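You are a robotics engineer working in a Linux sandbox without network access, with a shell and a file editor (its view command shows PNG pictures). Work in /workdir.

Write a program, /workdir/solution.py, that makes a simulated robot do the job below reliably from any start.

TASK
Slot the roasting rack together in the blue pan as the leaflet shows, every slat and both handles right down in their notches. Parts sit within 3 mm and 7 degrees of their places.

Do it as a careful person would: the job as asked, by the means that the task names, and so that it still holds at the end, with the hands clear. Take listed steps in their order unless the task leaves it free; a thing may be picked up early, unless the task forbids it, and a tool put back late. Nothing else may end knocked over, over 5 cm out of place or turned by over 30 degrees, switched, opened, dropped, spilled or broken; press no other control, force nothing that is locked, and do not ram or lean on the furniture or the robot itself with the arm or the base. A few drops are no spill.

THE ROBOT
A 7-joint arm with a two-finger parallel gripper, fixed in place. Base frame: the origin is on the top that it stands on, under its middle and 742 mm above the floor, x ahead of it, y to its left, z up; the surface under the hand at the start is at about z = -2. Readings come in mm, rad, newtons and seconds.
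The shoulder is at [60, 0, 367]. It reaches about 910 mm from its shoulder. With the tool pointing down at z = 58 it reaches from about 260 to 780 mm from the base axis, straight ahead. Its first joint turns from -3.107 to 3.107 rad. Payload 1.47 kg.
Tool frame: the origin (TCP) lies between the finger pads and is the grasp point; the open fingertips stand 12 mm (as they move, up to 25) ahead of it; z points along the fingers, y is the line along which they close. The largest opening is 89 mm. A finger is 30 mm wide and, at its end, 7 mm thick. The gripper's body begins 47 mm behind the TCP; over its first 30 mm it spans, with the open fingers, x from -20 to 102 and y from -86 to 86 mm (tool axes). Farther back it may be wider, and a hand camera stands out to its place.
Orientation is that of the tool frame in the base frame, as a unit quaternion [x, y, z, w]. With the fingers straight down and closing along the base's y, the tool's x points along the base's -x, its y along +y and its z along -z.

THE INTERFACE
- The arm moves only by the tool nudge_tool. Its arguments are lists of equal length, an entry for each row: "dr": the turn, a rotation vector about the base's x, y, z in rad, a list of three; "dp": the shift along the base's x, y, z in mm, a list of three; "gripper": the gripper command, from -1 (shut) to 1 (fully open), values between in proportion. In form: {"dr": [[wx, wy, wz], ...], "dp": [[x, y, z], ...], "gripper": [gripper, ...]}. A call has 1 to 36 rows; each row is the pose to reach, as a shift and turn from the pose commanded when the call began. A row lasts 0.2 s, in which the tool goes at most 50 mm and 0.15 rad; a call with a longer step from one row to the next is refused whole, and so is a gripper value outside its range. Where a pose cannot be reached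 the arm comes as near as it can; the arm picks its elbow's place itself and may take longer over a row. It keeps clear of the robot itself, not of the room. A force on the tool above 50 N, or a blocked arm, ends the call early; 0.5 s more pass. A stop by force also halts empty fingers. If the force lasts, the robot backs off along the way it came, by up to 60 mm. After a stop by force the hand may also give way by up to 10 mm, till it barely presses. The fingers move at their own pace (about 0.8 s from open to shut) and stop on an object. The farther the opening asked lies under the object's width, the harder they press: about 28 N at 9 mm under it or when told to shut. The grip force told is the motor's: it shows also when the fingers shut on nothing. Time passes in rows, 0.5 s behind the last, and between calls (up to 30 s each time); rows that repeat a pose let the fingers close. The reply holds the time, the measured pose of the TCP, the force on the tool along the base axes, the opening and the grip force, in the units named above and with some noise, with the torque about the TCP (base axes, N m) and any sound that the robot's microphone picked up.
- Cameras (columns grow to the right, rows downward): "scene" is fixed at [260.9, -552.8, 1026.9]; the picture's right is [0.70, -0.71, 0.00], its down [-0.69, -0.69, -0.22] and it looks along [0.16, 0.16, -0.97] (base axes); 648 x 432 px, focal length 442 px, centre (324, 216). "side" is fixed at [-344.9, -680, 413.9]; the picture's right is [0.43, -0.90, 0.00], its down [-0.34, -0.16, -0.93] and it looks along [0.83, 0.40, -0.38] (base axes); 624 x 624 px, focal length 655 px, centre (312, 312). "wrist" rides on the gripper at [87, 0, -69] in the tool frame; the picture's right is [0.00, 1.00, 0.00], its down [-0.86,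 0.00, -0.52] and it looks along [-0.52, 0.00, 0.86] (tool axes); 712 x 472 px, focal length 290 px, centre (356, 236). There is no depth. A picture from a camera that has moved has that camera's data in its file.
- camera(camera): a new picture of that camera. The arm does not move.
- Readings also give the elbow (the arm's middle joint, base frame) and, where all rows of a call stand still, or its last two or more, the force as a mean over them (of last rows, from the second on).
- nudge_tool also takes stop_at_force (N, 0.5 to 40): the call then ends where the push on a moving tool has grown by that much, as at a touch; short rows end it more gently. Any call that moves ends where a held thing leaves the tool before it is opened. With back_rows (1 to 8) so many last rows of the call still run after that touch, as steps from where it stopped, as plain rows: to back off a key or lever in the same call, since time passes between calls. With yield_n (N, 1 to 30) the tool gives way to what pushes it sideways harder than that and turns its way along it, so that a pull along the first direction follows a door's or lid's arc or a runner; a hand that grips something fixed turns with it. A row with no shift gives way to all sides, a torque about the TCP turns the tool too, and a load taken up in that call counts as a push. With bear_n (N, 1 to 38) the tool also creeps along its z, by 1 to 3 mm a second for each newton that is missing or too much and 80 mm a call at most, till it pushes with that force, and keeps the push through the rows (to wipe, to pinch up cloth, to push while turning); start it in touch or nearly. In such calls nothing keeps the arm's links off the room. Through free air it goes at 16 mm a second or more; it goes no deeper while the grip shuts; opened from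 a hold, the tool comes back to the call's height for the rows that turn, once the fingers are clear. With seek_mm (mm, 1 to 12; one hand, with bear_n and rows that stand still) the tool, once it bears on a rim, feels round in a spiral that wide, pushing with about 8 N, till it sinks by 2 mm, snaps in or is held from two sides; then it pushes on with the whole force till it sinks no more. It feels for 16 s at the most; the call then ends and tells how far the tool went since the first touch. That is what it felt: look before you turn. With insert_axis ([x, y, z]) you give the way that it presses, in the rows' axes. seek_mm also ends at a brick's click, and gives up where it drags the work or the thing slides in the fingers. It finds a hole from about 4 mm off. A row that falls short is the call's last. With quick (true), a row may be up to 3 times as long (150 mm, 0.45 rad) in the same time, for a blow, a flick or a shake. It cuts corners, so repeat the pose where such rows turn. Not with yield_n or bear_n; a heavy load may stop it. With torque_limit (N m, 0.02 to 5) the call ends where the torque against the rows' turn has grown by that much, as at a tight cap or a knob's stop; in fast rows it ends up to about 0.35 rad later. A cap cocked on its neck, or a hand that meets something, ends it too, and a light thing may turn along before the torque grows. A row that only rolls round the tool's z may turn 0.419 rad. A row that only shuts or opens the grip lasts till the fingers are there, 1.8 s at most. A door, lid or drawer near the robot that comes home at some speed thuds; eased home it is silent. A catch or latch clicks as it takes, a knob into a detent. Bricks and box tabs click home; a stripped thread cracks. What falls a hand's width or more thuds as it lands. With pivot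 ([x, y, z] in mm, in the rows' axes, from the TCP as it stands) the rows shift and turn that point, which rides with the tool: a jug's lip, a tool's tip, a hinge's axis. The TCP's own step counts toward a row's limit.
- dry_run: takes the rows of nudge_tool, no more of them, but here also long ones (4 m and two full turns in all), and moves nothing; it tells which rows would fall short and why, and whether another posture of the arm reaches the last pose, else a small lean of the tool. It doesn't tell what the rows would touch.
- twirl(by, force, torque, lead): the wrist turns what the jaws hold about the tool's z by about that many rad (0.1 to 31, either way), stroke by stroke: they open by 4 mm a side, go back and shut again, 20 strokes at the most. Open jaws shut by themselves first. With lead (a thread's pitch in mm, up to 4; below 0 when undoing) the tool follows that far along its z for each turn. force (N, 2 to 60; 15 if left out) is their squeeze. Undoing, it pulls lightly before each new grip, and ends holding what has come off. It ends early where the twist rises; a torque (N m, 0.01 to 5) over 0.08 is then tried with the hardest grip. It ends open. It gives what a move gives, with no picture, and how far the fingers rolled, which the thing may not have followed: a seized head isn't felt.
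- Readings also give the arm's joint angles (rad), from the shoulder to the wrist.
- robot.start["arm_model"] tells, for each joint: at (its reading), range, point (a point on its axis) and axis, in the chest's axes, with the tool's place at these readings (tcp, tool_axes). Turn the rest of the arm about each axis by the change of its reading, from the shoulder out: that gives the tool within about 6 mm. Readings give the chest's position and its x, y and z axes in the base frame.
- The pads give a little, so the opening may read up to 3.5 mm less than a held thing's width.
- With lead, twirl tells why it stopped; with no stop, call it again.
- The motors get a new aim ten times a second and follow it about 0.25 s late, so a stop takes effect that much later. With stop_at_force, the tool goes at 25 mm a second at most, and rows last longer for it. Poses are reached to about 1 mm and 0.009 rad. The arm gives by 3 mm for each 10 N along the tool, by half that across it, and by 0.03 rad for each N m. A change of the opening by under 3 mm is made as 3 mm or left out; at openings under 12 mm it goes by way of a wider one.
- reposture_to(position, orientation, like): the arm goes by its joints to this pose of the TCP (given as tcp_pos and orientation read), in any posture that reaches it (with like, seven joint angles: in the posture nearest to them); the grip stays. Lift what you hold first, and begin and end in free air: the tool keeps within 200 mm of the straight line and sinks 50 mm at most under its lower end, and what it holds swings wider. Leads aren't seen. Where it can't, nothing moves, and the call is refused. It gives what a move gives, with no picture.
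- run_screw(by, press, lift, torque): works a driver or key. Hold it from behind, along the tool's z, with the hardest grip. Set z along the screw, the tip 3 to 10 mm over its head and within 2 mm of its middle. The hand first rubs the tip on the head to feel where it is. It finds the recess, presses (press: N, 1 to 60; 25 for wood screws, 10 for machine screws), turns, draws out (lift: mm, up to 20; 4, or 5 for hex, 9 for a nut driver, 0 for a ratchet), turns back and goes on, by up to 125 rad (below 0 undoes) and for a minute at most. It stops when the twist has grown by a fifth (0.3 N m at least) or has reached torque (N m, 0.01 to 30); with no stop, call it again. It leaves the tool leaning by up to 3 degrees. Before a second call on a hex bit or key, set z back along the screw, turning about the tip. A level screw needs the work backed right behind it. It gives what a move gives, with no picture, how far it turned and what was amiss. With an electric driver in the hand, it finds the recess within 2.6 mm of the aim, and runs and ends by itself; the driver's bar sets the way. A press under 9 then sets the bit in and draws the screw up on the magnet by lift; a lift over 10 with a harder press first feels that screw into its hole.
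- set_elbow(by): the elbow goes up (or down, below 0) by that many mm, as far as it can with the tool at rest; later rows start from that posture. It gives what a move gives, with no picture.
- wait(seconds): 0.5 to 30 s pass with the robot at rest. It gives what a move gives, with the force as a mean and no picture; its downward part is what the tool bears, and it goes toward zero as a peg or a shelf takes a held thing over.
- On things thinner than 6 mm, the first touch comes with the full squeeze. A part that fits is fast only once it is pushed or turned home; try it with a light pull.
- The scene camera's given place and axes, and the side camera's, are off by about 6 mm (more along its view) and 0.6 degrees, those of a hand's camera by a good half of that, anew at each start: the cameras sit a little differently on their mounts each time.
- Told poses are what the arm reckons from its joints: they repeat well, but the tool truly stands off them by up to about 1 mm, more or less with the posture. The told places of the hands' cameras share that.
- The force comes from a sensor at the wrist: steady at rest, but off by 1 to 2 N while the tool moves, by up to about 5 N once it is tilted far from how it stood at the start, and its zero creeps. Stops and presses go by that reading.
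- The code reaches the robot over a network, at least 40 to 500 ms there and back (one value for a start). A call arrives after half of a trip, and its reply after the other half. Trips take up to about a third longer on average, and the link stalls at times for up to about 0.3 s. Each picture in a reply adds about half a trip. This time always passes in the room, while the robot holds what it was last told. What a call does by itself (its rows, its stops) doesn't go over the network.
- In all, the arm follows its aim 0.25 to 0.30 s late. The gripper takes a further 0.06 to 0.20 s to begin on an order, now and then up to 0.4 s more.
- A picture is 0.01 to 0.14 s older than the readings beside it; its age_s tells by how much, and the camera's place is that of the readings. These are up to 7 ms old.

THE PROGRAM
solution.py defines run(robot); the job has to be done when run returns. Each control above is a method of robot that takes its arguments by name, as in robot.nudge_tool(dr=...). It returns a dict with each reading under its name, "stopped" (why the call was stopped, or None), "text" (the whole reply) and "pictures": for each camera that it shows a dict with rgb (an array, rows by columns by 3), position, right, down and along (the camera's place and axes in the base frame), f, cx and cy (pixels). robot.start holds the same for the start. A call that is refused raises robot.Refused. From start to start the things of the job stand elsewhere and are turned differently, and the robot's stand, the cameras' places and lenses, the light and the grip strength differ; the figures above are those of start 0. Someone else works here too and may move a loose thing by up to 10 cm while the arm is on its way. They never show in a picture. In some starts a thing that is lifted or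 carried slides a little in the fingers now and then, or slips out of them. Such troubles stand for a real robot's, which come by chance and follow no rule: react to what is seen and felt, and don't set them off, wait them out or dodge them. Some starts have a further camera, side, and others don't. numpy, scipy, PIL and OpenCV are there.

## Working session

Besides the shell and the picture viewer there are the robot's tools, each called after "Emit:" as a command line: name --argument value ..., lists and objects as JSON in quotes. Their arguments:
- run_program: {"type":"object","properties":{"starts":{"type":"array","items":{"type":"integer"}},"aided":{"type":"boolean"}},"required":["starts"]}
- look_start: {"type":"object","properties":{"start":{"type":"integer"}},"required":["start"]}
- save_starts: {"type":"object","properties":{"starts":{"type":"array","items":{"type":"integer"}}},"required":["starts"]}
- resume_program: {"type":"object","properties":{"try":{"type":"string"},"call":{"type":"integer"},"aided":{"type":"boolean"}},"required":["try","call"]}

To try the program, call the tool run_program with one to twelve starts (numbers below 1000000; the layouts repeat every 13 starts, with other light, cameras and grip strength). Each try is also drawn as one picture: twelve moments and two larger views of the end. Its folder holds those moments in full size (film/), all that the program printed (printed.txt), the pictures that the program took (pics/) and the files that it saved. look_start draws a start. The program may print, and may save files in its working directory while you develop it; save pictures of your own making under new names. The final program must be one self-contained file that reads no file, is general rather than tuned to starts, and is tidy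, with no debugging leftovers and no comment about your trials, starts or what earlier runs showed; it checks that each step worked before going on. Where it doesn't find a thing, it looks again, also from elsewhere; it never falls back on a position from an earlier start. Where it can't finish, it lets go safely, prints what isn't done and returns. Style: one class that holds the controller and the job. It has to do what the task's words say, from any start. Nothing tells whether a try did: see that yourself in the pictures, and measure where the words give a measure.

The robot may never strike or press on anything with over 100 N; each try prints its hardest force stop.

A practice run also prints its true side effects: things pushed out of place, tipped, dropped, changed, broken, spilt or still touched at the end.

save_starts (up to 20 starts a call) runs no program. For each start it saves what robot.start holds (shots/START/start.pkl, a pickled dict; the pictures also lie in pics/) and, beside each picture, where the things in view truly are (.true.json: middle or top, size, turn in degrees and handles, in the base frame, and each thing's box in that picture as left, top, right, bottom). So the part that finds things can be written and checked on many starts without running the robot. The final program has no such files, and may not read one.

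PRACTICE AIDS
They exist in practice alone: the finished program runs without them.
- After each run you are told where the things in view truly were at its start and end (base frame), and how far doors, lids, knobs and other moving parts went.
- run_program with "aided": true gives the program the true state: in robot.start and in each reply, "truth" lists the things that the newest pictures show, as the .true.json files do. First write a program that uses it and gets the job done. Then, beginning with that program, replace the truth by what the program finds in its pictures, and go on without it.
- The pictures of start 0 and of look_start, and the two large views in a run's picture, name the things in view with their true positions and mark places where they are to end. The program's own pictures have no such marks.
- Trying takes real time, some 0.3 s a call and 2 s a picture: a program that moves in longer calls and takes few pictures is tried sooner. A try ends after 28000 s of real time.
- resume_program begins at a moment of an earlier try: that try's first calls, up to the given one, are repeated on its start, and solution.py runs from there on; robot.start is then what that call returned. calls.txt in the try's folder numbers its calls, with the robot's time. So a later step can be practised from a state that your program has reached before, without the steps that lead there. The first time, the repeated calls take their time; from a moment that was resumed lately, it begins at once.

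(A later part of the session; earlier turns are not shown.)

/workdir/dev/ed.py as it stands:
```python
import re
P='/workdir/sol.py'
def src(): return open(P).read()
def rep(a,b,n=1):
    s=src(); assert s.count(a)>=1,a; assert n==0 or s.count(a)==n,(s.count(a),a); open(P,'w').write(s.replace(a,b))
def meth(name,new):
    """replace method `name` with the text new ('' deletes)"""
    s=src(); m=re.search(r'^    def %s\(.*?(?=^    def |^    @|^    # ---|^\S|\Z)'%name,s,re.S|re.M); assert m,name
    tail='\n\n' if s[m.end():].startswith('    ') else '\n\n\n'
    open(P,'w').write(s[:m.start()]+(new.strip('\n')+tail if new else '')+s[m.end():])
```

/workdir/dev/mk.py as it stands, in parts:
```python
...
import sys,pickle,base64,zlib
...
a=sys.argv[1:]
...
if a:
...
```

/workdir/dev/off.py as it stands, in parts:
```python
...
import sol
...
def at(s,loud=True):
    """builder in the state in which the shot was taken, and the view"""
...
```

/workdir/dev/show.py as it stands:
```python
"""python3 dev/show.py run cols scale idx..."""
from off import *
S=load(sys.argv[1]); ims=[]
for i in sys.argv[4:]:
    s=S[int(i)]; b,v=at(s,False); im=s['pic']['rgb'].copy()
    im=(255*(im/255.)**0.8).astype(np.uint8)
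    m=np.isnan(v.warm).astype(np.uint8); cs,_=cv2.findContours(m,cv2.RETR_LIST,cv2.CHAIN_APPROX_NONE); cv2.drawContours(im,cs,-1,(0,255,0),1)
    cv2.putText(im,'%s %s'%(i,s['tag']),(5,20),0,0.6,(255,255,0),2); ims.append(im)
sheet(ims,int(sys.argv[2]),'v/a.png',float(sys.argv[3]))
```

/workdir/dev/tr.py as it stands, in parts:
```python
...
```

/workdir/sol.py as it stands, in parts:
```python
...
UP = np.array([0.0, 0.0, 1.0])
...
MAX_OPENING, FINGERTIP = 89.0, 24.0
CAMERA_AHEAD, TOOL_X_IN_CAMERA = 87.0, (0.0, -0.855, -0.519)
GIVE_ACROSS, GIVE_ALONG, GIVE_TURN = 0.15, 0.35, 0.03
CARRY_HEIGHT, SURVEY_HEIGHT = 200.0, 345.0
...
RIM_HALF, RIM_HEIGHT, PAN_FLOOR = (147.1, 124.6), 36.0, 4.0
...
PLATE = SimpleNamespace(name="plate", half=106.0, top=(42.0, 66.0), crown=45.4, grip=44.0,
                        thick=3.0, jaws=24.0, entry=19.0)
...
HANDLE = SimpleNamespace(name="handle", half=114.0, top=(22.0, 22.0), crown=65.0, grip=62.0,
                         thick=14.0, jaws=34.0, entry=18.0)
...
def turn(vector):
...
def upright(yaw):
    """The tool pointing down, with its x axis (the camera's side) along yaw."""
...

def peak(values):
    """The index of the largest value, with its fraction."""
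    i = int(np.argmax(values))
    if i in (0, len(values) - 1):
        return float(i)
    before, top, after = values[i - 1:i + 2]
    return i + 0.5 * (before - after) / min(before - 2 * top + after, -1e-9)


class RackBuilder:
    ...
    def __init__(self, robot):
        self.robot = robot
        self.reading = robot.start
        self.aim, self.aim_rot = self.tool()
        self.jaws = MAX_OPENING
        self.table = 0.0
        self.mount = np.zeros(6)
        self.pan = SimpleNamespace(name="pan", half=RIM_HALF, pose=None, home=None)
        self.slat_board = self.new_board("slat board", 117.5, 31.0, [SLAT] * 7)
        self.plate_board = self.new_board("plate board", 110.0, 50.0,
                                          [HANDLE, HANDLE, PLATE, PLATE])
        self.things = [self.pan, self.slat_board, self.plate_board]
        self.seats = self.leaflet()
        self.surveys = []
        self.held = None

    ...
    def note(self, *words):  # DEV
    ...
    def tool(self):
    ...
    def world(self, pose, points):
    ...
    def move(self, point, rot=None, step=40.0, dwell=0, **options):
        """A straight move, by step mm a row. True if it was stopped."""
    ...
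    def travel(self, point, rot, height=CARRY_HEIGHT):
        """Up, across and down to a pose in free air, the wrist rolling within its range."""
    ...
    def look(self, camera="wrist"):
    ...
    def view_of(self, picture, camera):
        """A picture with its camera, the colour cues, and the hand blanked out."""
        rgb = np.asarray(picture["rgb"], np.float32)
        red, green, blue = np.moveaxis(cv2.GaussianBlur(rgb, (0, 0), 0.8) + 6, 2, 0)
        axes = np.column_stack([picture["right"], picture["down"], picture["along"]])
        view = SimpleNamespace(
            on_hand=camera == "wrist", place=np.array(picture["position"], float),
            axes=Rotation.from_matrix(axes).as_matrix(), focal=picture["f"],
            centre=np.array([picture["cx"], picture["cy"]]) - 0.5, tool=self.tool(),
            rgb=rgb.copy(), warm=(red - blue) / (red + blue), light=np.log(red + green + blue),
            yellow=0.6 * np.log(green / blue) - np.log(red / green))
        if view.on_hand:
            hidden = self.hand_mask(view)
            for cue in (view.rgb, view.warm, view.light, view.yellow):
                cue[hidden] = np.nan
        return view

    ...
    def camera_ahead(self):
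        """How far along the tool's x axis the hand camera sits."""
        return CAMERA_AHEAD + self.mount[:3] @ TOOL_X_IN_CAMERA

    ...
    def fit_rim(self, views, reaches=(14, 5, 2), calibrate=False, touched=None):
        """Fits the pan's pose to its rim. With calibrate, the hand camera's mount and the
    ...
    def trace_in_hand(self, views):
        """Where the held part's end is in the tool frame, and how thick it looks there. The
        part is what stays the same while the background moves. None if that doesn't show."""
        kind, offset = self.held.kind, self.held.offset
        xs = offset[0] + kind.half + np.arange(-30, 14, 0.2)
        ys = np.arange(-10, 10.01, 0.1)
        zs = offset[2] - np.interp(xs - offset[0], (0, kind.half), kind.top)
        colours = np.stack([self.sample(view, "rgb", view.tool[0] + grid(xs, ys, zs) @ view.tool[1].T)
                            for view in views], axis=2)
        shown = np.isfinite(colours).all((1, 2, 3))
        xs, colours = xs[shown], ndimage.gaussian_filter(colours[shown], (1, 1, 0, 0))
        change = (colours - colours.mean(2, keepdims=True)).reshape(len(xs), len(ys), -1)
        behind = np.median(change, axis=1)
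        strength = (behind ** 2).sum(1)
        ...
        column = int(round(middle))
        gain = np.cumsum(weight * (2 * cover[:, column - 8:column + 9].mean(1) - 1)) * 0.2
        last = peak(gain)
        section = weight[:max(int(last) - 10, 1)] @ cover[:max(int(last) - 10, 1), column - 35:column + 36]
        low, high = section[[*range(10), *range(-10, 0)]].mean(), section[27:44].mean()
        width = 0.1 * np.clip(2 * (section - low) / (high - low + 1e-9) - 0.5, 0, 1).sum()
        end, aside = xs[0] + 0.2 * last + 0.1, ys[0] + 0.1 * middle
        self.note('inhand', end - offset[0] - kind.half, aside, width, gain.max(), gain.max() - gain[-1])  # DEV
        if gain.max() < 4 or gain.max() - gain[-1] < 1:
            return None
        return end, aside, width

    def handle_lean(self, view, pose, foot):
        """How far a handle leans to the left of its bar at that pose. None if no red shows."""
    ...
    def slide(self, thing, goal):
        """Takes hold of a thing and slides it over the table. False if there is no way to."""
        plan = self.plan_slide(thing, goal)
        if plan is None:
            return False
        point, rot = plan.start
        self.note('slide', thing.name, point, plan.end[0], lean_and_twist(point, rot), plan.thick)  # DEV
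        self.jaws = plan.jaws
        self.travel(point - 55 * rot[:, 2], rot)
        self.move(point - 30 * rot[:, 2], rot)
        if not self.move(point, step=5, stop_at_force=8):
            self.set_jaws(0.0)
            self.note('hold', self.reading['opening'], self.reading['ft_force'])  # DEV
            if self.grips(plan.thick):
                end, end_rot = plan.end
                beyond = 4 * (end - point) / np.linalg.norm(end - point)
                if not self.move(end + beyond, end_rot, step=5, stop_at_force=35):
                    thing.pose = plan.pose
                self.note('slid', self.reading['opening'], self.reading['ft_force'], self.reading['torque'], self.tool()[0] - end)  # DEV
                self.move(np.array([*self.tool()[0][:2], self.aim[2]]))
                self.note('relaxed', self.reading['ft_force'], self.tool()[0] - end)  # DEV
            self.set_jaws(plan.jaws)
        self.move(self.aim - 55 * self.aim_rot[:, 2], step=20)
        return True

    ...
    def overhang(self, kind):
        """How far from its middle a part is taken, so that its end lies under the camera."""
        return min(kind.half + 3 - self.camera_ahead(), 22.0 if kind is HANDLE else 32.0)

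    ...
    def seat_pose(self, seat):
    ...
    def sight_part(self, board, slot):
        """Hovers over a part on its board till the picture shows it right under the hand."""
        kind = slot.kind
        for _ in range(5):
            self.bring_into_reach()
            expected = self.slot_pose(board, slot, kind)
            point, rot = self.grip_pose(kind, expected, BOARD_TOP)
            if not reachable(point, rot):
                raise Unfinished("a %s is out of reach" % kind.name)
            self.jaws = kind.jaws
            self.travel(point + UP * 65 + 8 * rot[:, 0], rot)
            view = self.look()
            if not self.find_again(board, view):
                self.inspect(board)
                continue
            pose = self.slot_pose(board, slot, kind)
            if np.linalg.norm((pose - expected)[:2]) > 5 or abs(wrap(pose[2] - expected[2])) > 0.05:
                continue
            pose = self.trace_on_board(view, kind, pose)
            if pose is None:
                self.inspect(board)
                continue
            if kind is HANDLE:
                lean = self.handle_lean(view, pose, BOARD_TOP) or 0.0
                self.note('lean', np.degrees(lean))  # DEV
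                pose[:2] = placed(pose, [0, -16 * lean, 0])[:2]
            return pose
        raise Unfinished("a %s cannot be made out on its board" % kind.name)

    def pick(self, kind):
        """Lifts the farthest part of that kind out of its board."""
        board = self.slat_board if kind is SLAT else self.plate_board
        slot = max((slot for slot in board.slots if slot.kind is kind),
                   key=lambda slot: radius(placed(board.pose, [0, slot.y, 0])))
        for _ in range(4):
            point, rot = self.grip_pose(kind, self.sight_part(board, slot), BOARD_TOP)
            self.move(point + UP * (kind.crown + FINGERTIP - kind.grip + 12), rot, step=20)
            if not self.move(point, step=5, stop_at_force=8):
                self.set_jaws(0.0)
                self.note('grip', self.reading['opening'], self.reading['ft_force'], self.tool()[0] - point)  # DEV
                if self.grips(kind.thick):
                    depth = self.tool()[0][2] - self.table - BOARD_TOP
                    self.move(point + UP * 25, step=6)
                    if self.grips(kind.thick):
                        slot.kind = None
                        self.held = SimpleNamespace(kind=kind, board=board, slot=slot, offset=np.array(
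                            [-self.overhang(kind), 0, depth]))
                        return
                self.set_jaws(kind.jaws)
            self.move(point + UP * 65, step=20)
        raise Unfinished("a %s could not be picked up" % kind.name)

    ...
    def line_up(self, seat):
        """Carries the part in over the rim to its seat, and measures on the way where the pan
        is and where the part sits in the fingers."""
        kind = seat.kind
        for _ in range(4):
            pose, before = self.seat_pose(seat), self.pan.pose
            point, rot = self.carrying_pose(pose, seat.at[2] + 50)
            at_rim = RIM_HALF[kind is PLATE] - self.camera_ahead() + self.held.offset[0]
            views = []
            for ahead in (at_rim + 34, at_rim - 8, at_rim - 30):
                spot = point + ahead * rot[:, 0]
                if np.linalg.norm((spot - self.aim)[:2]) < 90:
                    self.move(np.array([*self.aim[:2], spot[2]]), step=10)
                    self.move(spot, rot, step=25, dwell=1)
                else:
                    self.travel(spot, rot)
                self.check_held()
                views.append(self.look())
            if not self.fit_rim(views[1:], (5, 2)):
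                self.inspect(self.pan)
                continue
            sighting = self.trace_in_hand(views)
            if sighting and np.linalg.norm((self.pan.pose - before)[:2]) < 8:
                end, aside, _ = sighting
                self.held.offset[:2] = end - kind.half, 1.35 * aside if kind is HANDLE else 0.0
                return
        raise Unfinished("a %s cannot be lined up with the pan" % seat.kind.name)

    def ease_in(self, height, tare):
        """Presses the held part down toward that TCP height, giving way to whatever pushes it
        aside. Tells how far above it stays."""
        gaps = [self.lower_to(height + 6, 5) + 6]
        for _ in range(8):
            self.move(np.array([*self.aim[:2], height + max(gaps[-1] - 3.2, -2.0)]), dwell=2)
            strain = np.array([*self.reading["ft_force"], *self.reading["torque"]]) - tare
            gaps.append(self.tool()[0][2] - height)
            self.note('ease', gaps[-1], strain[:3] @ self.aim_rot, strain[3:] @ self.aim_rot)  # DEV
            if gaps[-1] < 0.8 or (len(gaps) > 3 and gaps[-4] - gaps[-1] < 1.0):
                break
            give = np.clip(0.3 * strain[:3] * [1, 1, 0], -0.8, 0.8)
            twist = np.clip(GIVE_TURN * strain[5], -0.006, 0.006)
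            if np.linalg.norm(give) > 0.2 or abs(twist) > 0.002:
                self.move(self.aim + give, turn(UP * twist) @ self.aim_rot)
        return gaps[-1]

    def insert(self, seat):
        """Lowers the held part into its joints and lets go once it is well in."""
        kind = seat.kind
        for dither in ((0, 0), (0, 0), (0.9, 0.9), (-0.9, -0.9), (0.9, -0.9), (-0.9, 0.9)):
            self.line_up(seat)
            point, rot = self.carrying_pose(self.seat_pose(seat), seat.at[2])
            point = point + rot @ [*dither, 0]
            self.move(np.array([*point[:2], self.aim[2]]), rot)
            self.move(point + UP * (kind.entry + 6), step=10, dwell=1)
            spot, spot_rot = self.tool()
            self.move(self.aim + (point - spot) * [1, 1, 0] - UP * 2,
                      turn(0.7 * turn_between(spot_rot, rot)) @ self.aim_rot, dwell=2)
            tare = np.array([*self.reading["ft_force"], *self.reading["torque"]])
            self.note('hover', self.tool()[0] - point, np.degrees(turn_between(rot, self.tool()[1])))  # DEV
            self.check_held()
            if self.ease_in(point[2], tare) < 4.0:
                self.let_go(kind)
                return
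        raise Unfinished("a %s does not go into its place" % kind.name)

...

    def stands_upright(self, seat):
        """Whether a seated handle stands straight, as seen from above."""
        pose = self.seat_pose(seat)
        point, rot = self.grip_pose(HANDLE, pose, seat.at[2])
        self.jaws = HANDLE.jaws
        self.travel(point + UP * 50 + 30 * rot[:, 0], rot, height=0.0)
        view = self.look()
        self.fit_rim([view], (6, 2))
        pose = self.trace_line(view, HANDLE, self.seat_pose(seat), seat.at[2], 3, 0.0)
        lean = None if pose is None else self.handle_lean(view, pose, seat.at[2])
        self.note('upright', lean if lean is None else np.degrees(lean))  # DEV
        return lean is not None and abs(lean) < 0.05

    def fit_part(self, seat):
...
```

```bash
cd /workdir
cat > dev/p.py <<'E'
from ed import *
rep('''        return min(kind.half + 3 - self.camera_ahead(), 22.0 if kind is HANDLE else 32.0)''',
'''        return min(kind.half + 1 - self.camera_ahead(), {"handle": 22.0, "slat": 32.0, "plate": 0.0}[kind.name])''')
rep('''            self.travel(point + UP * 65 + 8 * rot[:, 0], rot)
''','''            ahead = kind.half + 5 - self.camera_ahead() - self.overhang(kind)
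            self.travel(point + UP * 65 + ahead * rot[:, 0], rot)
''')
rep('''        if view.on_hand:
            hidden''','''        if view.on_hand:
            rot = view.axes @ self.camera_axes.T
            view.tool = view.place - rot @ self.camera_place, rot
            hidden''')
rep('''            centre=np.array([picture["cx"], picture["cy"]]) - 0.5, tool=self.tool(),
''','''            centre=np.array([picture["cx"], picture["cy"]]) - 0.5,
''')
rep('''        axes = np.column_stack([picture["right"], picture["down"], picture["along"]])
''','')
rep("axes=Rotation.from_matrix(axes).as_matrix(), focal","axes=axes_of(picture), focal")
rep('''def peak(''','''def axes_of(picture):
    axes = np.column_stack([picture["right"], picture["down"], picture["along"]])
    return Rotation.from_matrix(axes).as_matrix()


def peak(''')
rep('''        self.mount = np.zeros(6)
''','''        picture = robot.start["pictures"]["wrist"]
        self.camera_place = (picture["position"] - self.aim) @ self.aim_rot
        self.camera_axes = self.aim_rot.T @ axes_of(picture)
        self.mount = np.zeros(6)
''')
rep("CAMERA_AHEAD + self.mount[:3] @ TOOL_X_IN_CAMERA","self.camera_place[0] + self.camera_axes[0] @ self.mount[:3]")
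rep("CAMERA_AHEAD, TOOL_X_IN_CAMERA = 87.0, (0.0, -0.855, -0.519)\n","")
rep('''        xs = offset[0] + kind.half + np.arange(-30, 14, 0.2)
''','''        xs = self.camera_ahead() + np.arange(-32, 14, 0.2)
''')
rep('''        if gain.max() < 4 or''','''        if kind is PLATE:
            return offset[0] + kind.half, aside, width
        if gain.max() < 4 or''')
rep("end - kind.half, 1.35 * aside if kind is HANDLE else 0.0","end - kind.half, aside")
rep('''                    self.move(point + UP * 25, step=6)
''','''                    self.look()  # DEV
                    self.move(point + UP * 25, step=6)
''')
meth('stands_upright','''
    def stands_upright(self, seat):
        """Whether a seated handle stands straight, as seen from above."""
        pose = self.seat_pose(seat)
        spot = self.world(pose, [RIM_HALF[0] - 10 - self.camera_ahead(), 0, 160])
        self.jaws = HANDLE.jaws
        self.travel(spot, upright(pose[2]), height=0.0)
        view = self.look()
        self.fit_rim([view], (6, 2))
        lean = self.handle_lean(view, self.seat_pose(seat), seat.at[2])
        self.note('upright', lean if lean is None else np.degrees(lean))  # DEV
        return lean is not None and abs(lean) < 0.05
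''')
meth('ease_in','''
    def ease_in(self, height, tare):
        """Presses the held part down toward that TCP height, giving way to whatever pushes it
        aside. Tells how far above it stays."""
        kind = self.held.kind
        gaps = [self.tool()[0][2] - height]
        for _ in range(16):
            self.move(np.array([*self.aim[:2], height + max(gaps[-1] - 4.0, -2.0)]), dwell=2)
            strain = np.array([*self.reading["ft_force"], *self.reading["torque"]]) - tare
            gaps.append(self.tool()[0][2] - height)
            self.note('ease', gaps[-1], strain[:3] @ self.aim_rot, strain[3:] @ self.aim_rot)  # DEV
            if gaps[-1] < 0.8 or (len(gaps) > 3 and gaps[-4] - gaps[-1] < 1.0):
                break
            give = np.clip(0.3 * strain[:3] * [1, 1, 0], -0.8, 0.8)
            twist = np.clip(GIVE_TURN * strain[5], -0.006, 0.006)
            lever = 1000 * strain[3:] @ self.aim_rot[:, 1] / max(strain[2], 0.1)
            if kind is PLATE and gaps[-1] > 5 and strain[2] > 0.7 and abs(lever) > 50:
                shove = -np.sign(lever) * self.aim_rot[:, 0]
                self.note('!! shove', lever)  # DEV
                self.move(self.aim + 3 * shove, step=1.0)
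                give = -shove
            if np.linalg.norm(give) > 0.2 or abs(twist) > 0.002:
                self.move(self.aim + give, turn(UP * twist) @ self.aim_rot)
        return gaps[-1]
''')
rep("for dither in ((0, 0), (0, 0), (0.9, 0.9), (-0.9, -0.9), (0.9, -0.9), (-0.9, 0.9)):","for dither in ((0, 0), (0, 0)):")
rep("if self.ease_in(point[2], tare) < 4.0:","if self.ease_in(point[2], tare) < 6.0:")
rep('''                self.move(np.array([*self.tool()[0][:2], self.aim[2]]))
''','''                self.move(np.array([*self.tool()[0][:2], self.aim[2]]) - beyond / 4)
''')
E
python3 dev/p.py && python3 dev/mk.py
```

```text
(no output)
```

Emit:
run_program --starts '[2,0,9,5,8,1,4,7]' --aided true

```text
start 2: the program ran to its end; ended at 336 s after 256 calls; force stops 0; side effects: none; picture: runs/009_start2/film.png
truly, at the start (base frame, mm): blue roasting pan middle [325.0, -334.0, 18.0], turned 76.0 degrees; notched plate middle [336.0, -2.0, 45.0], turned 179.0 degrees; notched plate middle [337.0, 48.0, 45.0], turned 179.0 degrees; red lifting handle middle [334.0, -102.0, 44.0], turned 179.0 degrees; steel slat middle [267.0, -740.0, 23.0], turned 175.0 degrees; steel slat middle [269.0, -709.0, 23.0], turned 175.0 degrees; steel slat middle [272.0, -678.0, 23.0], turned 175.0 degrees; steel slat middle [275.0, -647.0, 23.0], turned 175.0 degrees; steel slat middle [278.0, -616.0, 23.0], turned 175.0 degrees; steel slat middle [281.0, -585.0, 23.0], turned 175.0 degrees; steel slat middle [283.0, -555.0, 23.0], turned 175.0 degrees; red lifting handle middle [335.0, -52.0, 44.0], turned 179.0 degrees; rack leaflet middle [-23.0, -361.0, 132.0], turned 93.0 degrees; slat board middle [275.0, -647.0, 10.0], turned 85.0 degrees
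truly, at the end (base frame, mm): blue roasting pan middle [344.0, -281.0, 18.0], turned 75.0 degrees; notched plate middle [320.0, -372.0, 37.0], turned 165.0 degrees; notched plate middle [370.0, -189.0, 37.0], turned 165.0 degrees; red lifting handle middle [334.0, -61.0, 44.0], turned 178.0 degrees; steel slat middle [345.0, -280.0, 39.0], turned 75.0 degrees; steel slat middle [321.0, -274.0, 44.0], turned 75.0 degrees; steel slat middle [368.0, -286.0, 44.0], turned 75.0 degrees; steel slat middle [298.0, -268.0, 50.0], turned 75.0 degrees; steel slat middle [271.0, -551.0, 19.0], turned 175.0 degrees; steel slat middle [276.0, -509.0, 23.0], turned 175.0 degrees; steel slat middle [278.0, -478.0, 23.0], turned 175.0 degrees; red lifting handle middle [335.0, -11.0, 44.0], turned 178.0 degrees; slat board middle [270.0, -570.0, 10.0], turned 85.0 degrees; rack leaflet middle [-23.0, -361.0, 132.0], turned 93.0 degrees
Not done: the arm was stopped on its way: stopped in row 6: the held thing left the tool; the commanded pose is now the measured one. Still to go in: slat, slat, slat, handle, handle.
calls 256 clock 335.6 cpu 7 |

start 0: the program ran to its end; ended at 165 s after 105 calls; force stops 0; side effects: rack plate1 is still touched; picture: runs/009_start0/film.png
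truly, at the start (base frame, mm): blue roasting pan middle [456.0, -351.0, 16.0], turned -10.0 degrees; notched plate middle [771.0, -346.0, 43.0], turned 87.0 degrees; notched plate middle [821.0, -348.0, 43.0], turned 87.0 degrees; red lifting handle middle [672.0, -341.0, 43.0], turned 87.0 degrees; steel slat middle [43.0, -311.0, 21.0], turned 93.0 degrees; steel slat middle [74.0, -309.0, 21.0], turned 93.0 degrees; steel slat middle [105.0, -307.0, 21.0], turned 93.0 degrees; steel slat middle [136.0, -306.0, 21.0], turned 93.0 degrees; steel slat middle [167.0, -304.0, 21.0], turned 93.0 degrees; steel slat middle [198.0, -303.0, 21.0], turned 93.0 degrees; steel slat middle [229.0, -301.0, 21.0], turned 93.0 degrees; red lifting handle middle [722.0, -343.0, 43.0], turned 87.0 degrees; rack leaflet middle [490.0, -50.0, 131.0], turned -1.0 degrees
truly, at the end (base frame, mm): blue roasting pan middle [314.0, -358.0, 16.0], turned -9.0 degrees; notched plate middle [631.0, -313.0, 43.0], turned 87.0 degrees; notched plate middle [220.0, -341.0, 178.0], turned 81.0 degrees; red lifting handle middle [529.0, -307.0, 43.0], turned 87.0 degrees; steel slat middle [-76.0, -309.0, 21.0], turned 93.0 degrees; steel slat middle [-45.0, -309.0, 21.0], turned 93.0 degrees; steel slat middle [-14.0, -307.0, 21.0], turned 93.0 degrees; steel slat middle [17.0, -306.0, 21.0], turned 93.0 degrees; steel slat middle [48.0, -304.0, 21.0], turned 93.0 degrees; steel slat middle [79.0, -302.0, 21.0], turned 93.0 degrees; steel slat middle [110.0, -301.0, 21.0], turned 93.0 degrees; red lifting handle middle [581.0, -310.0, 43.0], turned 87.0 degrees; slat board middle [17.0, -306.0, 8.0], turned 3.0 degrees; rack leaflet middle [490.0, -50.0, 131.0], turned -1.0 degrees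; plate board middle [606.0, -311.0, 10.0], turned -3.0 degrees
Not done: a plate does not go into its place. Still to go in: plate, plate, slat, slat, slat, slat, slat, slat, slat, handle, handle.
calls 105 clock 164.4 cpu 5 |

start 9: the program ran to its end; ended at 234 s after 151 calls; force stops 0; side effects: none; picture: runs/009_start9/film.png
truly, at the start (base frame, mm): blue roasting pan middle [217.0, 526.0, 18.0], turned 91.0 degrees; notched plate middle [235.0, 871.0, 45.0], turned 171.0 degrees; notched plate middle [243.0, 920.0, 45.0], turned 171.0 degrees; red lifting handle middle [219.0, 772.0, 45.0], turned 171.0 degrees; steel slat middle [288.0, 133.0, 23.0], turned -169.0 degrees; steel slat middle [282.0, 163.0, 23.0], turned -169.0 degrees; steel slat middle [276.0, 194.0, 23.0], turned -169.0 degrees; steel slat middle [270.0, 224.0, 23.0], turned -169.0 degrees; steel slat middle [264.0, 255.0, 23.0], turned -169.0 degrees; steel slat middle [258.0, 285.0, 23.0], turned -169.0 degrees; steel slat middle [252.0, 315.0, 23.0], turned -169.0 degrees; red lifting handle middle [227.0, 821.0, 45.0], turned 171.0 degrees; slat board middle [270.0, 224.0, 10.0], turned 101.0 degrees; rack leaflet middle [-76.0, 490.0, 133.0], turned 91.0 degrees
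truly, at the end (base frame, mm): blue roasting pan middle [152.0, 369.0, 18.0], turned 90.0 degrees; notched plate middle [178.0, 661.0, 45.0], turned 173.0 degrees; notched plate middle [186.0, 711.0, 45.0], turned 173.0 degrees; red lifting handle middle [166.0, 560.0, 45.0], turned 173.0 degrees; steel slat middle [327.0, -8.0, 23.0], turned -169.0 degrees; steel slat middle [317.0, 22.0, 23.0], turned -169.0 degrees; steel slat middle [311.0, 52.0, 23.0], turned -169.0 degrees; steel slat middle [305.0, 83.0, 23.0], turned -169.0 degrees; steel slat middle [299.0, 113.0, 23.0], turned -169.0 degrees; steel slat middle [293.0, 144.0, 23.0], turned -169.0 degrees; steel slat middle [287.0, 174.0, 23.0], turned -169.0 degrees; red lifting handle middle [173.0, 611.0, 45.0], turned 173.0 degrees; plate board middle [176.0, 636.0, 12.0], turned 83.0 degrees; rack leaflet middle [-79.0, 490.0, 133.0], turned 90.0 degrees
Not done: a plate is out of reach. Still to go in: plate, plate, slat, slat, slat, slat, slat, slat, slat, handle, handle.
calls 151 clock 234.1 cpu 8 |

start 5: the program ran to its end; ended at 374 s after 243 calls; force stops 0; side effects: none; picture: runs/009_start5/film.png
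truly, at the start (base frame, mm): blue roasting pan middle [486.0, -314.0, 17.0], turned -75.0 degrees; notched plate middle [794.0, -286.0, 44.0], turned 93.0 degrees; notched plate middle [843.0, -283.0, 44.0], turned 93.0 degrees; red lifting handle middle [694.0, -290.0, 43.0], turned 93.0 degrees; steel slat middle [66.0, -286.0, 22.0], turned 92.0 degrees; steel slat middle [97.0, -285.0, 22.0], turned 92.0 degrees; steel slat middle [128.0, -284.0, 22.0], turned 92.0 degrees; steel slat middle [159.0, -282.0, 22.0], turned 92.0 degrees; steel slat middle [190.0, -281.0, 22.0], turned 92.0 degrees; steel slat middle [221.0, -280.0, 22.0], turned 92.0 degrees; steel slat middle [252.0, -278.0, 22.0], turned 92.0 degrees; red lifting handle middle [744.0, -288.0, 43.0], turned 93.0 degrees; rack leaflet middle [510.0, -12.0, 131.0], turned 4.0 degrees
truly, at the end (base frame, mm): blue roasting pan middle [358.0, -319.0, 17.0], turned -75.0 degrees; notched plate middle [383.0, -410.0, 36.0], turned -165.0 degrees; notched plate middle [333.0, -227.0, 36.0], turned -165.0 degrees; red lifting handle middle [551.0, -269.0, 43.0], turned 93.0 degrees; steel slat middle [358.0, -319.0, 38.0], turned 105.0 degrees; steel slat middle [381.0, -313.0, 43.0], turned 105.0 degrees; steel slat middle [41.0, -288.0, 22.0], turned 93.0 degrees; steel slat middle [72.0, -286.0, 22.0], turned 93.0 degrees; steel slat middle [103.0, -285.0, 22.0], turned 93.0 degrees; steel slat middle [134.0, -288.0, 22.0], turned 93.0 degrees; steel slat middle [335.0, -325.0, 43.0], turned 105.0 degrees; red lifting handle middle [603.0, -267.0, 43.0], turned 93.0 degrees; slat board middle [72.0, -286.0, 9.0], turned 3.0 degrees
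Not done: the arm was stopped on its way: stopped in row 2: the held thing left the tool; the commanded pose is now the measured one. Still to go in: slat, slat, slat, slat, handle, handle.
calls 243 clock 374.4 cpu 7 |

start 8: the program ran to its end; ended at 647 s after 480 calls; force stops 0; side effects: none; picture: runs/009_start8/film.png
truly, at the start (base frame, mm): blue roasting pan middle [207.0, -387.0, 15.0], turned 85.0 degrees; notched plate middle [319.0, -70.0, 42.0], turned 174.0 degrees; notched plate middle [324.0, -20.0, 42.0], turned 174.0 degrees; red lifting handle middle [309.0, -169.0, 42.0], turned 174.0 degrees; steel slat middle [194.0, -773.0, 20.0], turned 173.0 degrees; steel slat middle [197.0, -742.0, 20.0], turned 173.0 degrees; steel slat middle [201.0, -711.0, 20.0], turned 173.0 degrees; steel slat middle [205.0, -681.0, 20.0], turned 173.0 degrees; steel slat middle [209.0, -650.0, 20.0], turned 173.0 degrees; steel slat middle [213.0, -619.0, 20.0], turned 173.0 degrees; steel slat middle [216.0, -588.0, 20.0], turned 173.0 degrees; red lifting handle middle [314.0, -120.0, 42.0], turned 174.0 degrees; rack leaflet middle [-62.0, -356.0, 130.0], turned 77.0 degrees; plate board middle [316.0, -95.0, 9.0], turned 84.0 degrees
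truly, at the end (base frame, mm): blue roasting pan middle [213.0, -388.0, 15.0], turned 83.0 degrees; notched plate middle [202.0, -482.0, 34.0], turned 173.0 degrees; notched plate middle [225.0, -293.0, 34.0], turned 173.0 degrees; red lifting handle middle [119.0, -376.0, 80.0], turned 83.0 degrees; steel slat middle [214.0, -387.0, 36.0], turned 83.0 degrees; steel slat middle [190.0, -384.0, 42.0], turned 83.0 degrees; steel slat middle [237.0, -390.0, 42.0], turned 83.0 degrees; steel slat middle [166.0, -382.0, 47.0], turned 83.0 degrees; steel slat middle [261.0, -393.0, 47.0], turned 83.0 degrees; steel slat middle [142.0, -379.0, 53.0], turned 83.0 degrees; steel slat middle [285.0, -396.0, 53.0], turned 83.0 degrees; red lifting handle middle [309.0, -399.0, 80.0], turned 83.0 degrees; plate board middle [317.0, -94.0, 9.0], turned 83.0 degrees; blue napkin middle [301.0, 230.0, 17.0], its own corners [[252.0, 129.0, -2.0], [212.0, 248.0, -1.0], [398.0, 299.0, -1.0], [318.0, 237.0, 41.0]], 24% lying open
The rack is slotted together.
calls 480 clock 647.1 cpu 10 | !! shove -78.58

start 1: the program ran to its end; ended at 667 s after 456 calls; force stops 0; side effects: none; picture: runs/009_start1/film.png
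truly, at the start (base frame, mm): blue roasting pan middle [280.0, -357.0, 13.0], turned 95.0 degrees; notched plate middle [345.0, -6.0, 40.0], turned 171.0 degrees; notched plate middle [353.0, 44.0, 40.0], turned 171.0 degrees; red lifting handle middle [329.0, -104.0, 39.0], turned 171.0 degrees; steel slat middle [283.0, -745.0, 18.0], turned 178.0 degrees; steel slat middle [284.0, -714.0, 18.0], turned 178.0 degrees; steel slat middle [286.0, -683.0, 18.0], turned 178.0 degrees; steel slat middle [287.0, -652.0, 18.0], turned 178.0 degrees; steel slat middle [288.0, -621.0, 18.0], turned 178.0 degrees; steel slat middle [290.0, -590.0, 18.0], turned 178.0 degrees; steel slat middle [291.0, -559.0, 18.0], turned 178.0 degrees; red lifting handle middle [337.0, -55.0, 39.0], turned 171.0 degrees; rack leaflet middle [11.0, -369.0, 127.0], turned 86.0 degrees; slat board middle [287.0, -652.0, 5.0], turned 88.0 degrees
truly, at the end (base frame, mm): blue roasting pan middle [282.0, -355.0, 13.0], turned 95.0 degrees; notched plate middle [290.0, -449.0, 32.0], turned -175.0 degrees; notched plate middle [274.0, -260.0, 32.0], turned -175.0 degrees; red lifting handle middle [377.0, -346.0, 77.0], turned 95.0 degrees; steel slat middle [282.0, -354.0, 34.0], turned 95.0 degrees; steel slat middle [258.0, -356.0, 39.0], turned 95.0 degrees; steel slat middle [306.0, -352.0, 39.0], turned 95.0 degrees; steel slat middle [234.0, -359.0, 45.0], turned 95.0 degrees; steel slat middle [330.0, -350.0, 45.0], turned 95.0 degrees; steel slat middle [210.0, -361.0, 50.0], turned 95.0 degrees; steel slat middle [354.0, -348.0, 50.0], turned 95.0 degrees; red lifting handle middle [186.0, -363.0, 77.0], turned 95.0 degrees; plate board middle [341.0, -34.0, 7.0], turned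 80.0 degrees; blue napkin middle [310.0, 263.0, 14.0], its own corners [[270.0, 159.0, -5.0], [221.0, 274.0, -4.0], [402.0, 340.0, -4.0], [327.0, 272.0, 39.0]], 24% lying open
The rack is slotted together.
calls 456 clock 666.5 cpu 10 |

start 4: the program ran to its end; ended at 640 s after 476 calls; force stops 0; side effects: none; picture: runs/009_start4/film.png
truly, at the start (base frame, mm): blue roasting pan middle [431.0, -364.0, 13.0], turned 168.0 degrees; notched plate middle [760.0, -383.0, 40.0], turned 92.0 degrees; notched plate middle [810.0, -382.0, 40.0], turned 92.0 degrees; red lifting handle middle [660.0, -386.0, 40.0], turned 92.0 degrees; steel slat middle [20.0, -368.0, 18.0], turned 90.0 degrees; steel slat middle [51.0, -368.0, 18.0], turned 90.0 degrees; steel slat middle [82.0, -368.0, 18.0], turned 90.0 degrees; steel slat middle [113.0, -368.0, 18.0], turned 90.0 degrees; steel slat middle [144.0, -368.0, 18.0], turned 90.0 degrees; steel slat middle [175.0, -367.0, 18.0], turned 90.0 degrees; steel slat middle [206.0, -367.0, 18.0], turned 90.0 degrees; red lifting handle middle [710.0, -384.0, 40.0], turned 92.0 degrees; slat board middle [113.0, -368.0, 5.0], turned 0.0 degrees; rack leaflet middle [466.0, -95.0, 128.0], turned 0.0 degrees
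truly, at the end (base frame, mm): blue roasting pan middle [429.0, -370.0, 13.0], turned 168.0 degrees; notched plate middle [522.0, -389.0, 32.0], turned 78.0 degrees; notched plate middle [336.0, -351.0, 32.0], turned 78.0 degrees; red lifting handle middle [448.0, -276.0, 78.0], turned 168.0 degrees; steel slat middle [428.0, -370.0, 34.0], turned 168.0 degrees; steel slat middle [423.0, -393.0, 40.0], turned 168.0 degrees; steel slat middle [433.0, -346.0, 40.0], turned 168.0 degrees; steel slat middle [419.0, -416.0, 45.0], turned 168.0 degrees; steel slat middle [438.0, -323.0, 45.0], turned 168.0 degrees; steel slat middle [414.0, -440.0, 51.0], turned 168.0 degrees; steel slat middle [443.0, -299.0, 51.0], turned 168.0 degrees; red lifting handle middle [409.0, -464.0, 78.0], turned 168.0 degrees; slat board middle [110.0, -370.0, 5.0], turned 1.0 degrees
The rack is slotted together.
calls 476 clock 640.1 cpu 11 | !! shove 222.83; !! shove 86.65

start 7: the program ran to its end; ended at 207 s after 141 calls; force stops 0; side effects: rack plate0 is still touched; rack plate0 does not stay where it was left; picture: runs/009_start7/film.png
truly, at the start (base frame, mm): blue roasting pan middle [488.0, -10.0, 16.0], turned 140.0 degrees; notched plate middle [267.0, 271.0, 43.0], turned -113.0 degrees; notched plate middle [221.0, 290.0, 43.0], turned -113.0 degrees; red lifting handle middle [359.0, 231.0, 42.0], turned -113.0 degrees; steel slat middle [797.0, -228.0, 21.0], turned -132.0 degrees; steel slat middle [774.0, -207.0, 21.0], turned -132.0 degrees; steel slat middle [751.0, -187.0, 21.0], turned -132.0 degrees; steel slat middle [728.0, -166.0, 21.0], turned -132.0 degrees; steel slat middle [705.0, -145.0, 21.0], turned -132.0 degrees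; steel slat middle [682.0, -125.0, 21.0], turned -132.0 degrees; steel slat middle [659.0, -104.0, 21.0], turned -132.0 degrees; red lifting handle middle [313.0, 251.0, 42.0], turned -113.0 degrees; rack leaflet middle [328.0, -236.0, 130.0], turned 139.0 degrees; slat board middle [728.0, -166.0, 8.0], turned 138.0 degrees
truly, at the end (base frame, mm): blue roasting pan middle [429.0, 38.0, 16.0], turned 139.0 degrees; notched plate middle [397.0, 149.0, 193.0], turned -131.0 degrees; notched plate middle [188.0, 318.0, 43.0], turned -114.0 degrees; red lifting handle middle [323.0, 259.0, 42.0], turned -114.0 degrees; steel slat middle [731.0, -189.0, 21.0], turned -133.0 degrees; steel slat middle [708.0, -168.0, 21.0], turned -133.0 degrees; steel slat middle [685.0, -147.0, 21.0], turned -133.0 degrees; steel slat middle [658.0, -130.0, 21.0], turned -133.0 degrees; steel slat middle [639.0, -105.0, 21.0], turned -133.0 degrees; steel slat middle [617.0, -84.0, 21.0], turned -133.0 degrees; steel slat middle [594.0, -63.0, 21.0], turned -133.0 degrees; red lifting handle middle [280.0, 278.0, 42.0], turned -114.0 degrees; plate board middle [257.0, 289.0, 10.0], turned 156.0 degrees; rack leaflet middle [328.0, -236.0, 130.0], turned 139.0 degrees; slat board middle [662.0, -126.0, 8.0], turned 137.0 degrees
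Not done: a plate does not go into its place. Still to go in: plate, plate, slat, slat, slat, slat, slat, slat, slat, handle, handle.
calls 141 clock 206.9 cpu 7 |
```

```bash
cd /workdir; cp sol.py dev/sol_v2.py; for s in 2 5 0 7 8 1 4; do echo == $s; grep "TRUE in hand\|SHIFT" runs/009_start$s/log.txt | sed 's/TRUE //; s/ in hand//; s/\([0-9]\.[0-9]\)[0-9]/\1/g' | awk '{$2="";$NF=""; printf "%s; ", $0}'; echo; done;  python3 dev/tr.py 009_start2 252 258 slat;  python3 dev/tr.py 009_start5 239 245 slat; tail -4 runs/009_start2/calls.txt; tail -4 runs/009_start5/calls.txt
```

```text
== 2
64  [-0.1 0.3 11.3 0.0] ; 82  SHIFT [0.4 0.1 9.5 0.0] ; 95  [-0.8 -0.4 11.4 0.0] ; 114  SHIFT [-0.9 -0.1 9.6 0.0] ; 127  [-27.4 0.4 17.8 0.0] ; 145  SHIFT [-27.0 -0.3 16.2 0.0] ; 157  [-26.5 0.5 20.9 3.0] ; 172  SHIFT [-27.1 0.4 19.7 1.0] ; 194  [-27.5 -0.1 17.8 0.0] ; 224  [-26.1 0.7 17.8 0.0] ; 255  [-34.2 15.7 176.0 0.0] ; 
== 5
74  [-0.1 0.0 11.1 0.0] ; 92  SHIFT [-0.4 0.6 9.5 0.0] ; 105  [-0.5 0.6 11.4 0.0] ; 136  [-25.7 0.6 22.0 2.0] ; 152  SHIFT [-26.4 0.0 20.5 0.0] ; 173  [-26.0 -0.4 19.9 1.0] ; 199  SHIFT [-25.1 1.2 19.0 0.0] ; 211  [-25.9 0.2 19.0 0.0] ; 242  [-20.5 1.0 111.3 0.0] ; 243  SHIFT [-20.4 1.1 177.2 0.0] ; 
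== 0
64  [-1.0 -0.2 20.8 0.0] ; 
== 7
94  [66.4 0.4 28.1 13.0] ; 96  SHIFT [66.0 -0.2 32.3 17.0] ; 97  SHIFT [67.8 -0.0 26.2 11.0] ; 100  SHIFT [67.0 0.0 23.0 8.0] ; 103  SHIFT [66.0 0.5 8.0 3.0] ; 105  SHIFT [65.7 0.4 5.5 6.0] ; 106  SHIFT [64.6 0.0 3.4 7.0] ; 108  SHIFT [64.6 -0.1 1.1 9.0] ; 112  SHIFT [63.3 -0.0 -2.4 11.0] ; 119  SHIFT [64.6 -0.5 1.2 8.0] ; 120  SHIFT [66.1 0.3 8.7 3.0] ; 122  SHIFT [67.3 0.3 13.5 1.0] ; 123  SHIFT [67.1 0.3 19.0 5.0] ; 125  SHIFT [67.8 -0.3 23.9 9.0] ; 128  SHIFT [67.6 -0.2 21.9 7.0] ; 129  SHIFT [66.3 0.6 8.6 4.0] ; 130  SHIFT [66.4 0.3 6.9 5.0] ; 132  SHIFT [65.2 0.4 3.4 8.0] ; 134  SHIFT [64.0 0.0 0.2 10.0] ; 135  SHIFT [63.9 0.1 -1.6 12.0] ; 141  SHIFT [65.3 0.2 3.2 7.0] ; 
== 8
74  [1.0 0.0 11.3 0.0] ; 86  SHIFT [1.7 -0.4 10.9 3.0] ; 89  SHIFT [2.5 -0.3 11.0 5.0] ; 115  SHIFT [2.0 0.5 10.7 3.0] ; 117  SHIFT [1.8 0.3 10.8 1.0] ; 132  [1.6 -0.1 10.4 0.0] ; 165  [-27.5 -0.1 18.0 0.0] ; 197  [-26.1 0.1 18.7 0.0] ; 227  [-26.5 0.2 18.6 0.0] ; 259  [-27.5 -0.3 18.1 0.0] ; 289  [-27.3 0.3 17.8 0.0] ; 322  [-26.9 0.0 17.8 0.0] ; 341  SHIFT [-27.4 -0.0 16.0 0.0] ; 354  [-27.4 -0.4 17.4 0.0] ; 384  [-21.1 0.2 29.5 1.0] ; 418  [-21.7 -0.6 29.2 1.0] ; 
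== 1
64  [1.3 -0.1 12.2 1.0] ; 98  [0.9 0.1 11.4 1.0] ; 129  [-30.9 -0.0 18.3 0.0] ; 161  [-30.8 -0.2 18.5 0.0] ; 192  [-30.2 0.4 17.8 0.0] ; 222  [-30.2 -0.2 18.4 0.0] ; 252  [-30.8 0.0 18.5 0.0] ; 270  SHIFT [-31.4 0.3 16.6 0.0] ; 283  [-30.7 -0.2 20.3 3.0] ; 292  SHIFT [-30.5 0.3 23.1 4.0] ; 298  SHIFT [-30.8 -0.1 21.8 2.0] ; 299  SHIFT [-30.7 0.0 20.7 0.0] ; 319  [-29.9 0.7 18.7 0.0] ; 349  [-20.7 -0.1 29.5 0.0] ; 368  SHIFT [-23.3 -0.2 29.8 0.0] ; 383  [-20.4 0.4 33.1 5.0] ; 395  SHIFT [-20.9 0.7 33.6 3.0] ; 402  SHIFT [-21.3 0.6 32.2 1.0] ; 
== 4
64  [1.0 -0.2 16.2 0.0] ; 75  SHIFT [1.0 0.1 16.0 2.0] ; 86  SHIFT [0.6 -0.2 16.9 0.0] ; 106  [1.0 -0.1 11.5 0.0] ; 119  SHIFT [0.6 0.2 11.6 2.0] ; 128  SHIFT [0.7 0.0 11.6 0.0] ; 142  [-30.5 0.6 19.0 0.0] ; 173  [-30.7 0.3 18.2 0.0] ; 204  [-29.7 -0.1 26.3 7.0] ; 216  SHIFT [-29.7 -0.0 25.9 5.0] ; 218  SHIFT [-30.5 0.2 24.5 3.0] ; 222  SHIFT [-30.3 0.2 23.1 1.0] ; 231  SHIFT [-30.5 0.1 21.2 0.0] ; 244  [-29.9 0.2 21.4 4.0] ; 259  SHIFT [-30.0 -0.0 20.7 2.0] ; 262  SHIFT [-30.7 -0.0 19.3 0.0] ; 282  [-30.4 -0.3 18.7 0.0] ; 313  [-30.1 -0.3 18.4 0.0] ; 343  [-29.8 0.4 21.6 3.0] ; 359  SHIFT [-30.8 -0.1 21.7 1.0] ; 369  SHIFT [-30.9 -0.0 19.4 0.0] ; 381  [-21.1 -0.3 30.1 1.0] ; 414  [-21.0 -0.4 29.5 1.0] ; 
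252 [ 299.1 -542.1   40.6] 2.7 [-26.2   0.3  17.6] 0 [12.0, 34.0] [-46.9 264.4] [ 0.1  0.3 -0.1] [ 0.072  0.014 -0.04 ]
254 [ 298.7 -542.    65.7] 2.7 [-25.9  -0.6  17.6] 0 [37.0, 59.0] [-46.4 263.6] [0.1 0.6 1.3] [0.102 0.02  0.   ]
255 [ 312.9 -510.   199.2] 0.0 [-34.2  15.8 176. ] 0 [12.0, 34.0] [ 38.9 234.7] [0.3 0.6 0.1] [ 0.09  -0.044  0.   ]
256 [ 312.8 -509.9  200.3] 0.0 [-34.1  15.8 177.1] 0 [12.0, 34.0] [ 38.9 234.7] [0.3 0.6 0.1] [ 0.099 -0.048  0.   ]
239 [ 135.3 -308.4   40.4] 2.8 [-25.5  -0.1  18.3] 0 [11.0, 33.0] [-48.  221.8] [-0.2 -0.1 -0.5] [ 0.001 -0.2    0.01 ]
241 [ 135.5 -308.3   65.7] 2.8 [-26.4   0.1  18.6] 0 [36.0, 58.0] [-48.6 221.8] [0.3 0.2 1.3] [ 0.041 -0.018  0.   ]
242 [ 136.  -308.5  133.3] 0.0 [-20.6   1.1 111.3] 0 [11.0, 33.0] [-44.6 221.7] [-0.3 -0.7  0.4] [-0.082  0.035 -0.   ]
243 [ 135.9 -308.4  199.2] 0.0 [-20.5   1.1 177.2] 0 [11.0, 33.0] [-44.9 221.6] [ 0.3  0.3 -0.2] [ 0.042 -0.037 -0.01 ]
253 331.5 s camera
254 333.1 s nudge_tool
255 334.8 s nudge_tool
256 335.6 s nudge_tool
240 369.7 s camera
241 371.6 s nudge_tool
242 373.1 s nudge_tool
243 374.4 s nudge_tool
```

```bash
cd /workdir && for s in 0 7; do echo == $s; grep "=== PART\|trace\|hover\|ease\|inhand\|rim\|pressed" runs/009_start$s/log.txt | sed -n '/PART/,$p' | tail -22| cut -c1-100; done; grep "plan\|slid\|find" runs/009_start9/log.txt | cut -c1-110 | sed -n 7,32p
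```

```text
== 0
  56  107.6 === PART 0 plate
  58  109.6 trace 1.50 0.50 -0.57 0.95
  71  125.7 rim [314.78 -357.96 2.98 -1.16] [44 44] 99 0.18
  71  125.7 inhand -10.83 -0.40 3.27 26.81 0.00
  74  129.7 hover [-0.09 0.25 23.10] [-0.01 -0.16 0.03]
  75  130.9 ease 19.10 [-0.11 -0.08 0.20] [-0.01 0.02 0.00]
  76  132.2 ease 14.90 [0.21 0.07 0.00] [0.02 0.01 0.01]
  77  133.5 ease 11.20 [0.30 -0.05 0.20] [-0.00 -0.01 0.01]
  78  134.8 ease 8.50 [-0.56 -0.31 -3.80] [0.05 0.06 0.05]
  79  136.1 ease 8.50 [-4.42 0.23 -12.10] [-0.02 0.01 0.03]
  81  138.3 ease 8.50 [-3.01 0.81 -11.70] [-0.05 0.04 0.03]
  83  140.4 ease 8.50 [-0.05 0.94 -10.30] [-0.02 -0.05 -0.01]
  92  148.3 rim [314.65 -357.90 2.98 -1.27] [38 43] 99 0.18
  92  148.3 inhand -10.83 -0.27 3.36 28.32 0.00
  95  152.2 hover [0.32 0.02 23.40] [-0.01 -0.16 0.02]
  96  153.5 ease 19.40 [-0.13 -0.18 0.10] [-0.02 0.03 -0.00]
  97  154.8 ease 15.40 [-0.13 -0.18 0.00] [-0.01 0.03 0.01]
  98  156.1 ease 11.70 [-0.03 -0.20 -0.10] [-0.01 0.01 -0.00]
  99  157.3 ease 8.70 [0.08 -0.11 -2.10] [0.03 0.02 0.01]
 100  158.6 ease 8.70 [-2.64 1.23 -11.60] [-0.01 -0.04 0.01]
 102  160.8 ease 8.60 [-1.53 0.55 -10.60] [0.01 -0.05 0.01]
 104  162.9 ease 8.60 [-1.55 0.45 -10.60] [0.02 -0.02 0.02]
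== 7
 101  160.4 rim [428.46 36.36 2.43 -2.93] [33 42] 90 0.30
 101  160.4 inhand -15.56 1.40 2.21 19.64 0.00
 104  164.5 hover [-0.34 0.15 23.90] [0.05 -0.10 -0.30]
 105  165.8 ease 20.70 [0.04 -0.56 0.10] [0.01 0.02 -0.05]
 106  167.1 ease 17.60 [-0.52 -0.74 0.00] [-0.02 0.03 -0.06]
 108  169.3 ease 14.30 [-0.23 -0.73 0.00] [0.01 0.02 -0.08]
 110  171.6 ease 11.10 [0.20 -0.84 0.20] [-0.00 0.04 -0.08]
 112  173.8 ease 8.00 [0.14 -0.91 0.10] [-0.03 0.03 -0.09]
 114  176.0 ease 7.20 [-1.58 -2.10 -8.99] [0.02 -0.11 -0.09]
 116  178.3 ease 7.20 [-2.02 -1.07 -10.89] [0.04 -0.19 0.09]
 118  180.5 ease 7.20 [-1.43 -1.59 -13.79] [0.01 -0.25 0.01]
 127  188.8 rim [428.81 36.85 2.43 -2.87] [38 42] 90 0.16
 127  188.8 inhand -15.56 1.57 3.44 13.85 0.00
 130  192.9 hover [0.14 -0.24 23.70] [0.29 -0.37 0.05]
 131  194.2 ease 20.30 [0.28 0.02 0.20] [0.00 0.00 0.00]
 132  195.5 ease 17.40 [-0.29 0.12 0.30] [0.01 0.00 -0.00]
 133  196.8 ease 14.50 [0.14 0.01 -0.00] [0.01 -0.01 -0.00]
 134  198.1 ease 11.10 [0.22 -0.06 0.20] [-0.00 0.01 -0.01]
 135  199.5 ease 8.30 [0.22 -0.06 0.40] [0.01 0.02 -0.02]
 136  200.8 ease 8.30 [-2.34 -1.45 -11.39] [0.04 -0.13 -0.01]
 138  203.0 ease 8.30 [-2.38 0.18 -10.39] [-0.00 -0.17 -0.02]
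 140  205.2 ease 8.30 [-0.52 0.02 -9.80] [0.01 -0.19 -0.01]
  20   33.3 plan [-60.72 -168.14 39.55 -140.44 -55.30 -218.26]
  22   36.7 find slat board [270.07 223.93 0.19] 0.96
  22   36.7 slide slat board [287.63 132.60 41.50] [327.18 -7.83 41.50] [[0.00 -0.00 0.00] 0.34] 3.00
  27   49.5 slid 2.90 [-2.30 8.00 0.20] [0.19 -0.07 -0.01] [0.12 -1.07 0.20]
  32   54.7 find slat board [305.61 81.50 0.19] 0.97
  34   58.2 find pan [217.07 524.93 1.58] 0.99
  34   58.2 slide pan [218.15 382.21 44.50] [156.65 214.30 44.50] [[0.00 -0.00 0.00] 1.17] 4.00
  40   74.9 slid 3.20 [1.60 4.50 3.00] [0.03 -0.08 -0.33] [4.95 12.10 1.40]
  46   83.7 find pan [163.35 371.80 1.57] 0.99
  48   85.4 find pan [165.35 376.80 1.61] 1.00
  48   85.4 slide pan [165.33 233.16 44.50] [156.65 214.30 44.50] [[0.00 -0.00 0.00] 1.14] 4.00
  53   95.0 slid 3.20 [1.20 3.50 0.00] [0.00 0.10 -0.21] [4.75 9.50 0.30]
  59  103.2 find pan [164.35 361.80 1.57] 0.84
  59  103.2 slide pan [164.55 229.46 44.50] [156.65 214.30 44.50] [[0.00 -0.00 0.00] 1.14] 4.00
  64  112.5 slid 3.20 [2.60 3.50 0.10] [0.06 -0.21 -0.16] [4.45 7.50 -0.40]
  70  120.9 find pan [164.35 361.80 1.57] 0.97
  70  120.9 slide pan [163.12 224.61 44.50] [156.65 214.30 44.50] [[0.00 -0.00 0.00] 1.14] 4.00
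  75  129.9 slid 3.20 [2.40 3.80 0.00] [0.09 0.11 -0.19] [4.75 8.10 0.10]
  81  138.0 find pan [164.35 362.80 1.57] 0.90
  83  141.5 find plate board [231.07 844.93 6.12] 0.88
  83  141.5 slide plate board [218.29 767.31 79.81] [166.92 568.20 79.81] [[0.37 -0.06 0.00] 1.53] 14.00
  89  157.2 slid 13.70 [1.50 6.70 -0.10] [0.03 -0.20 -0.22] [0.08 -1.10 1.49]
  94  162.3 find plate board [180.70 647.82 6.12] 0.85
  94  162.3 slide plate board [184.77 672.49 56.50] [183.78 668.96 56.50] [[0.00 -0.00 0.00] 1.55] 3.00
  99  169.1 slid 2.90 [1.80 8.30 0.00] [0.27 -0.04 0.08] [-0.48 -0.66 1.30]
 104  174.1 find plate board [180.71 643.29 6.12] 0.86
```

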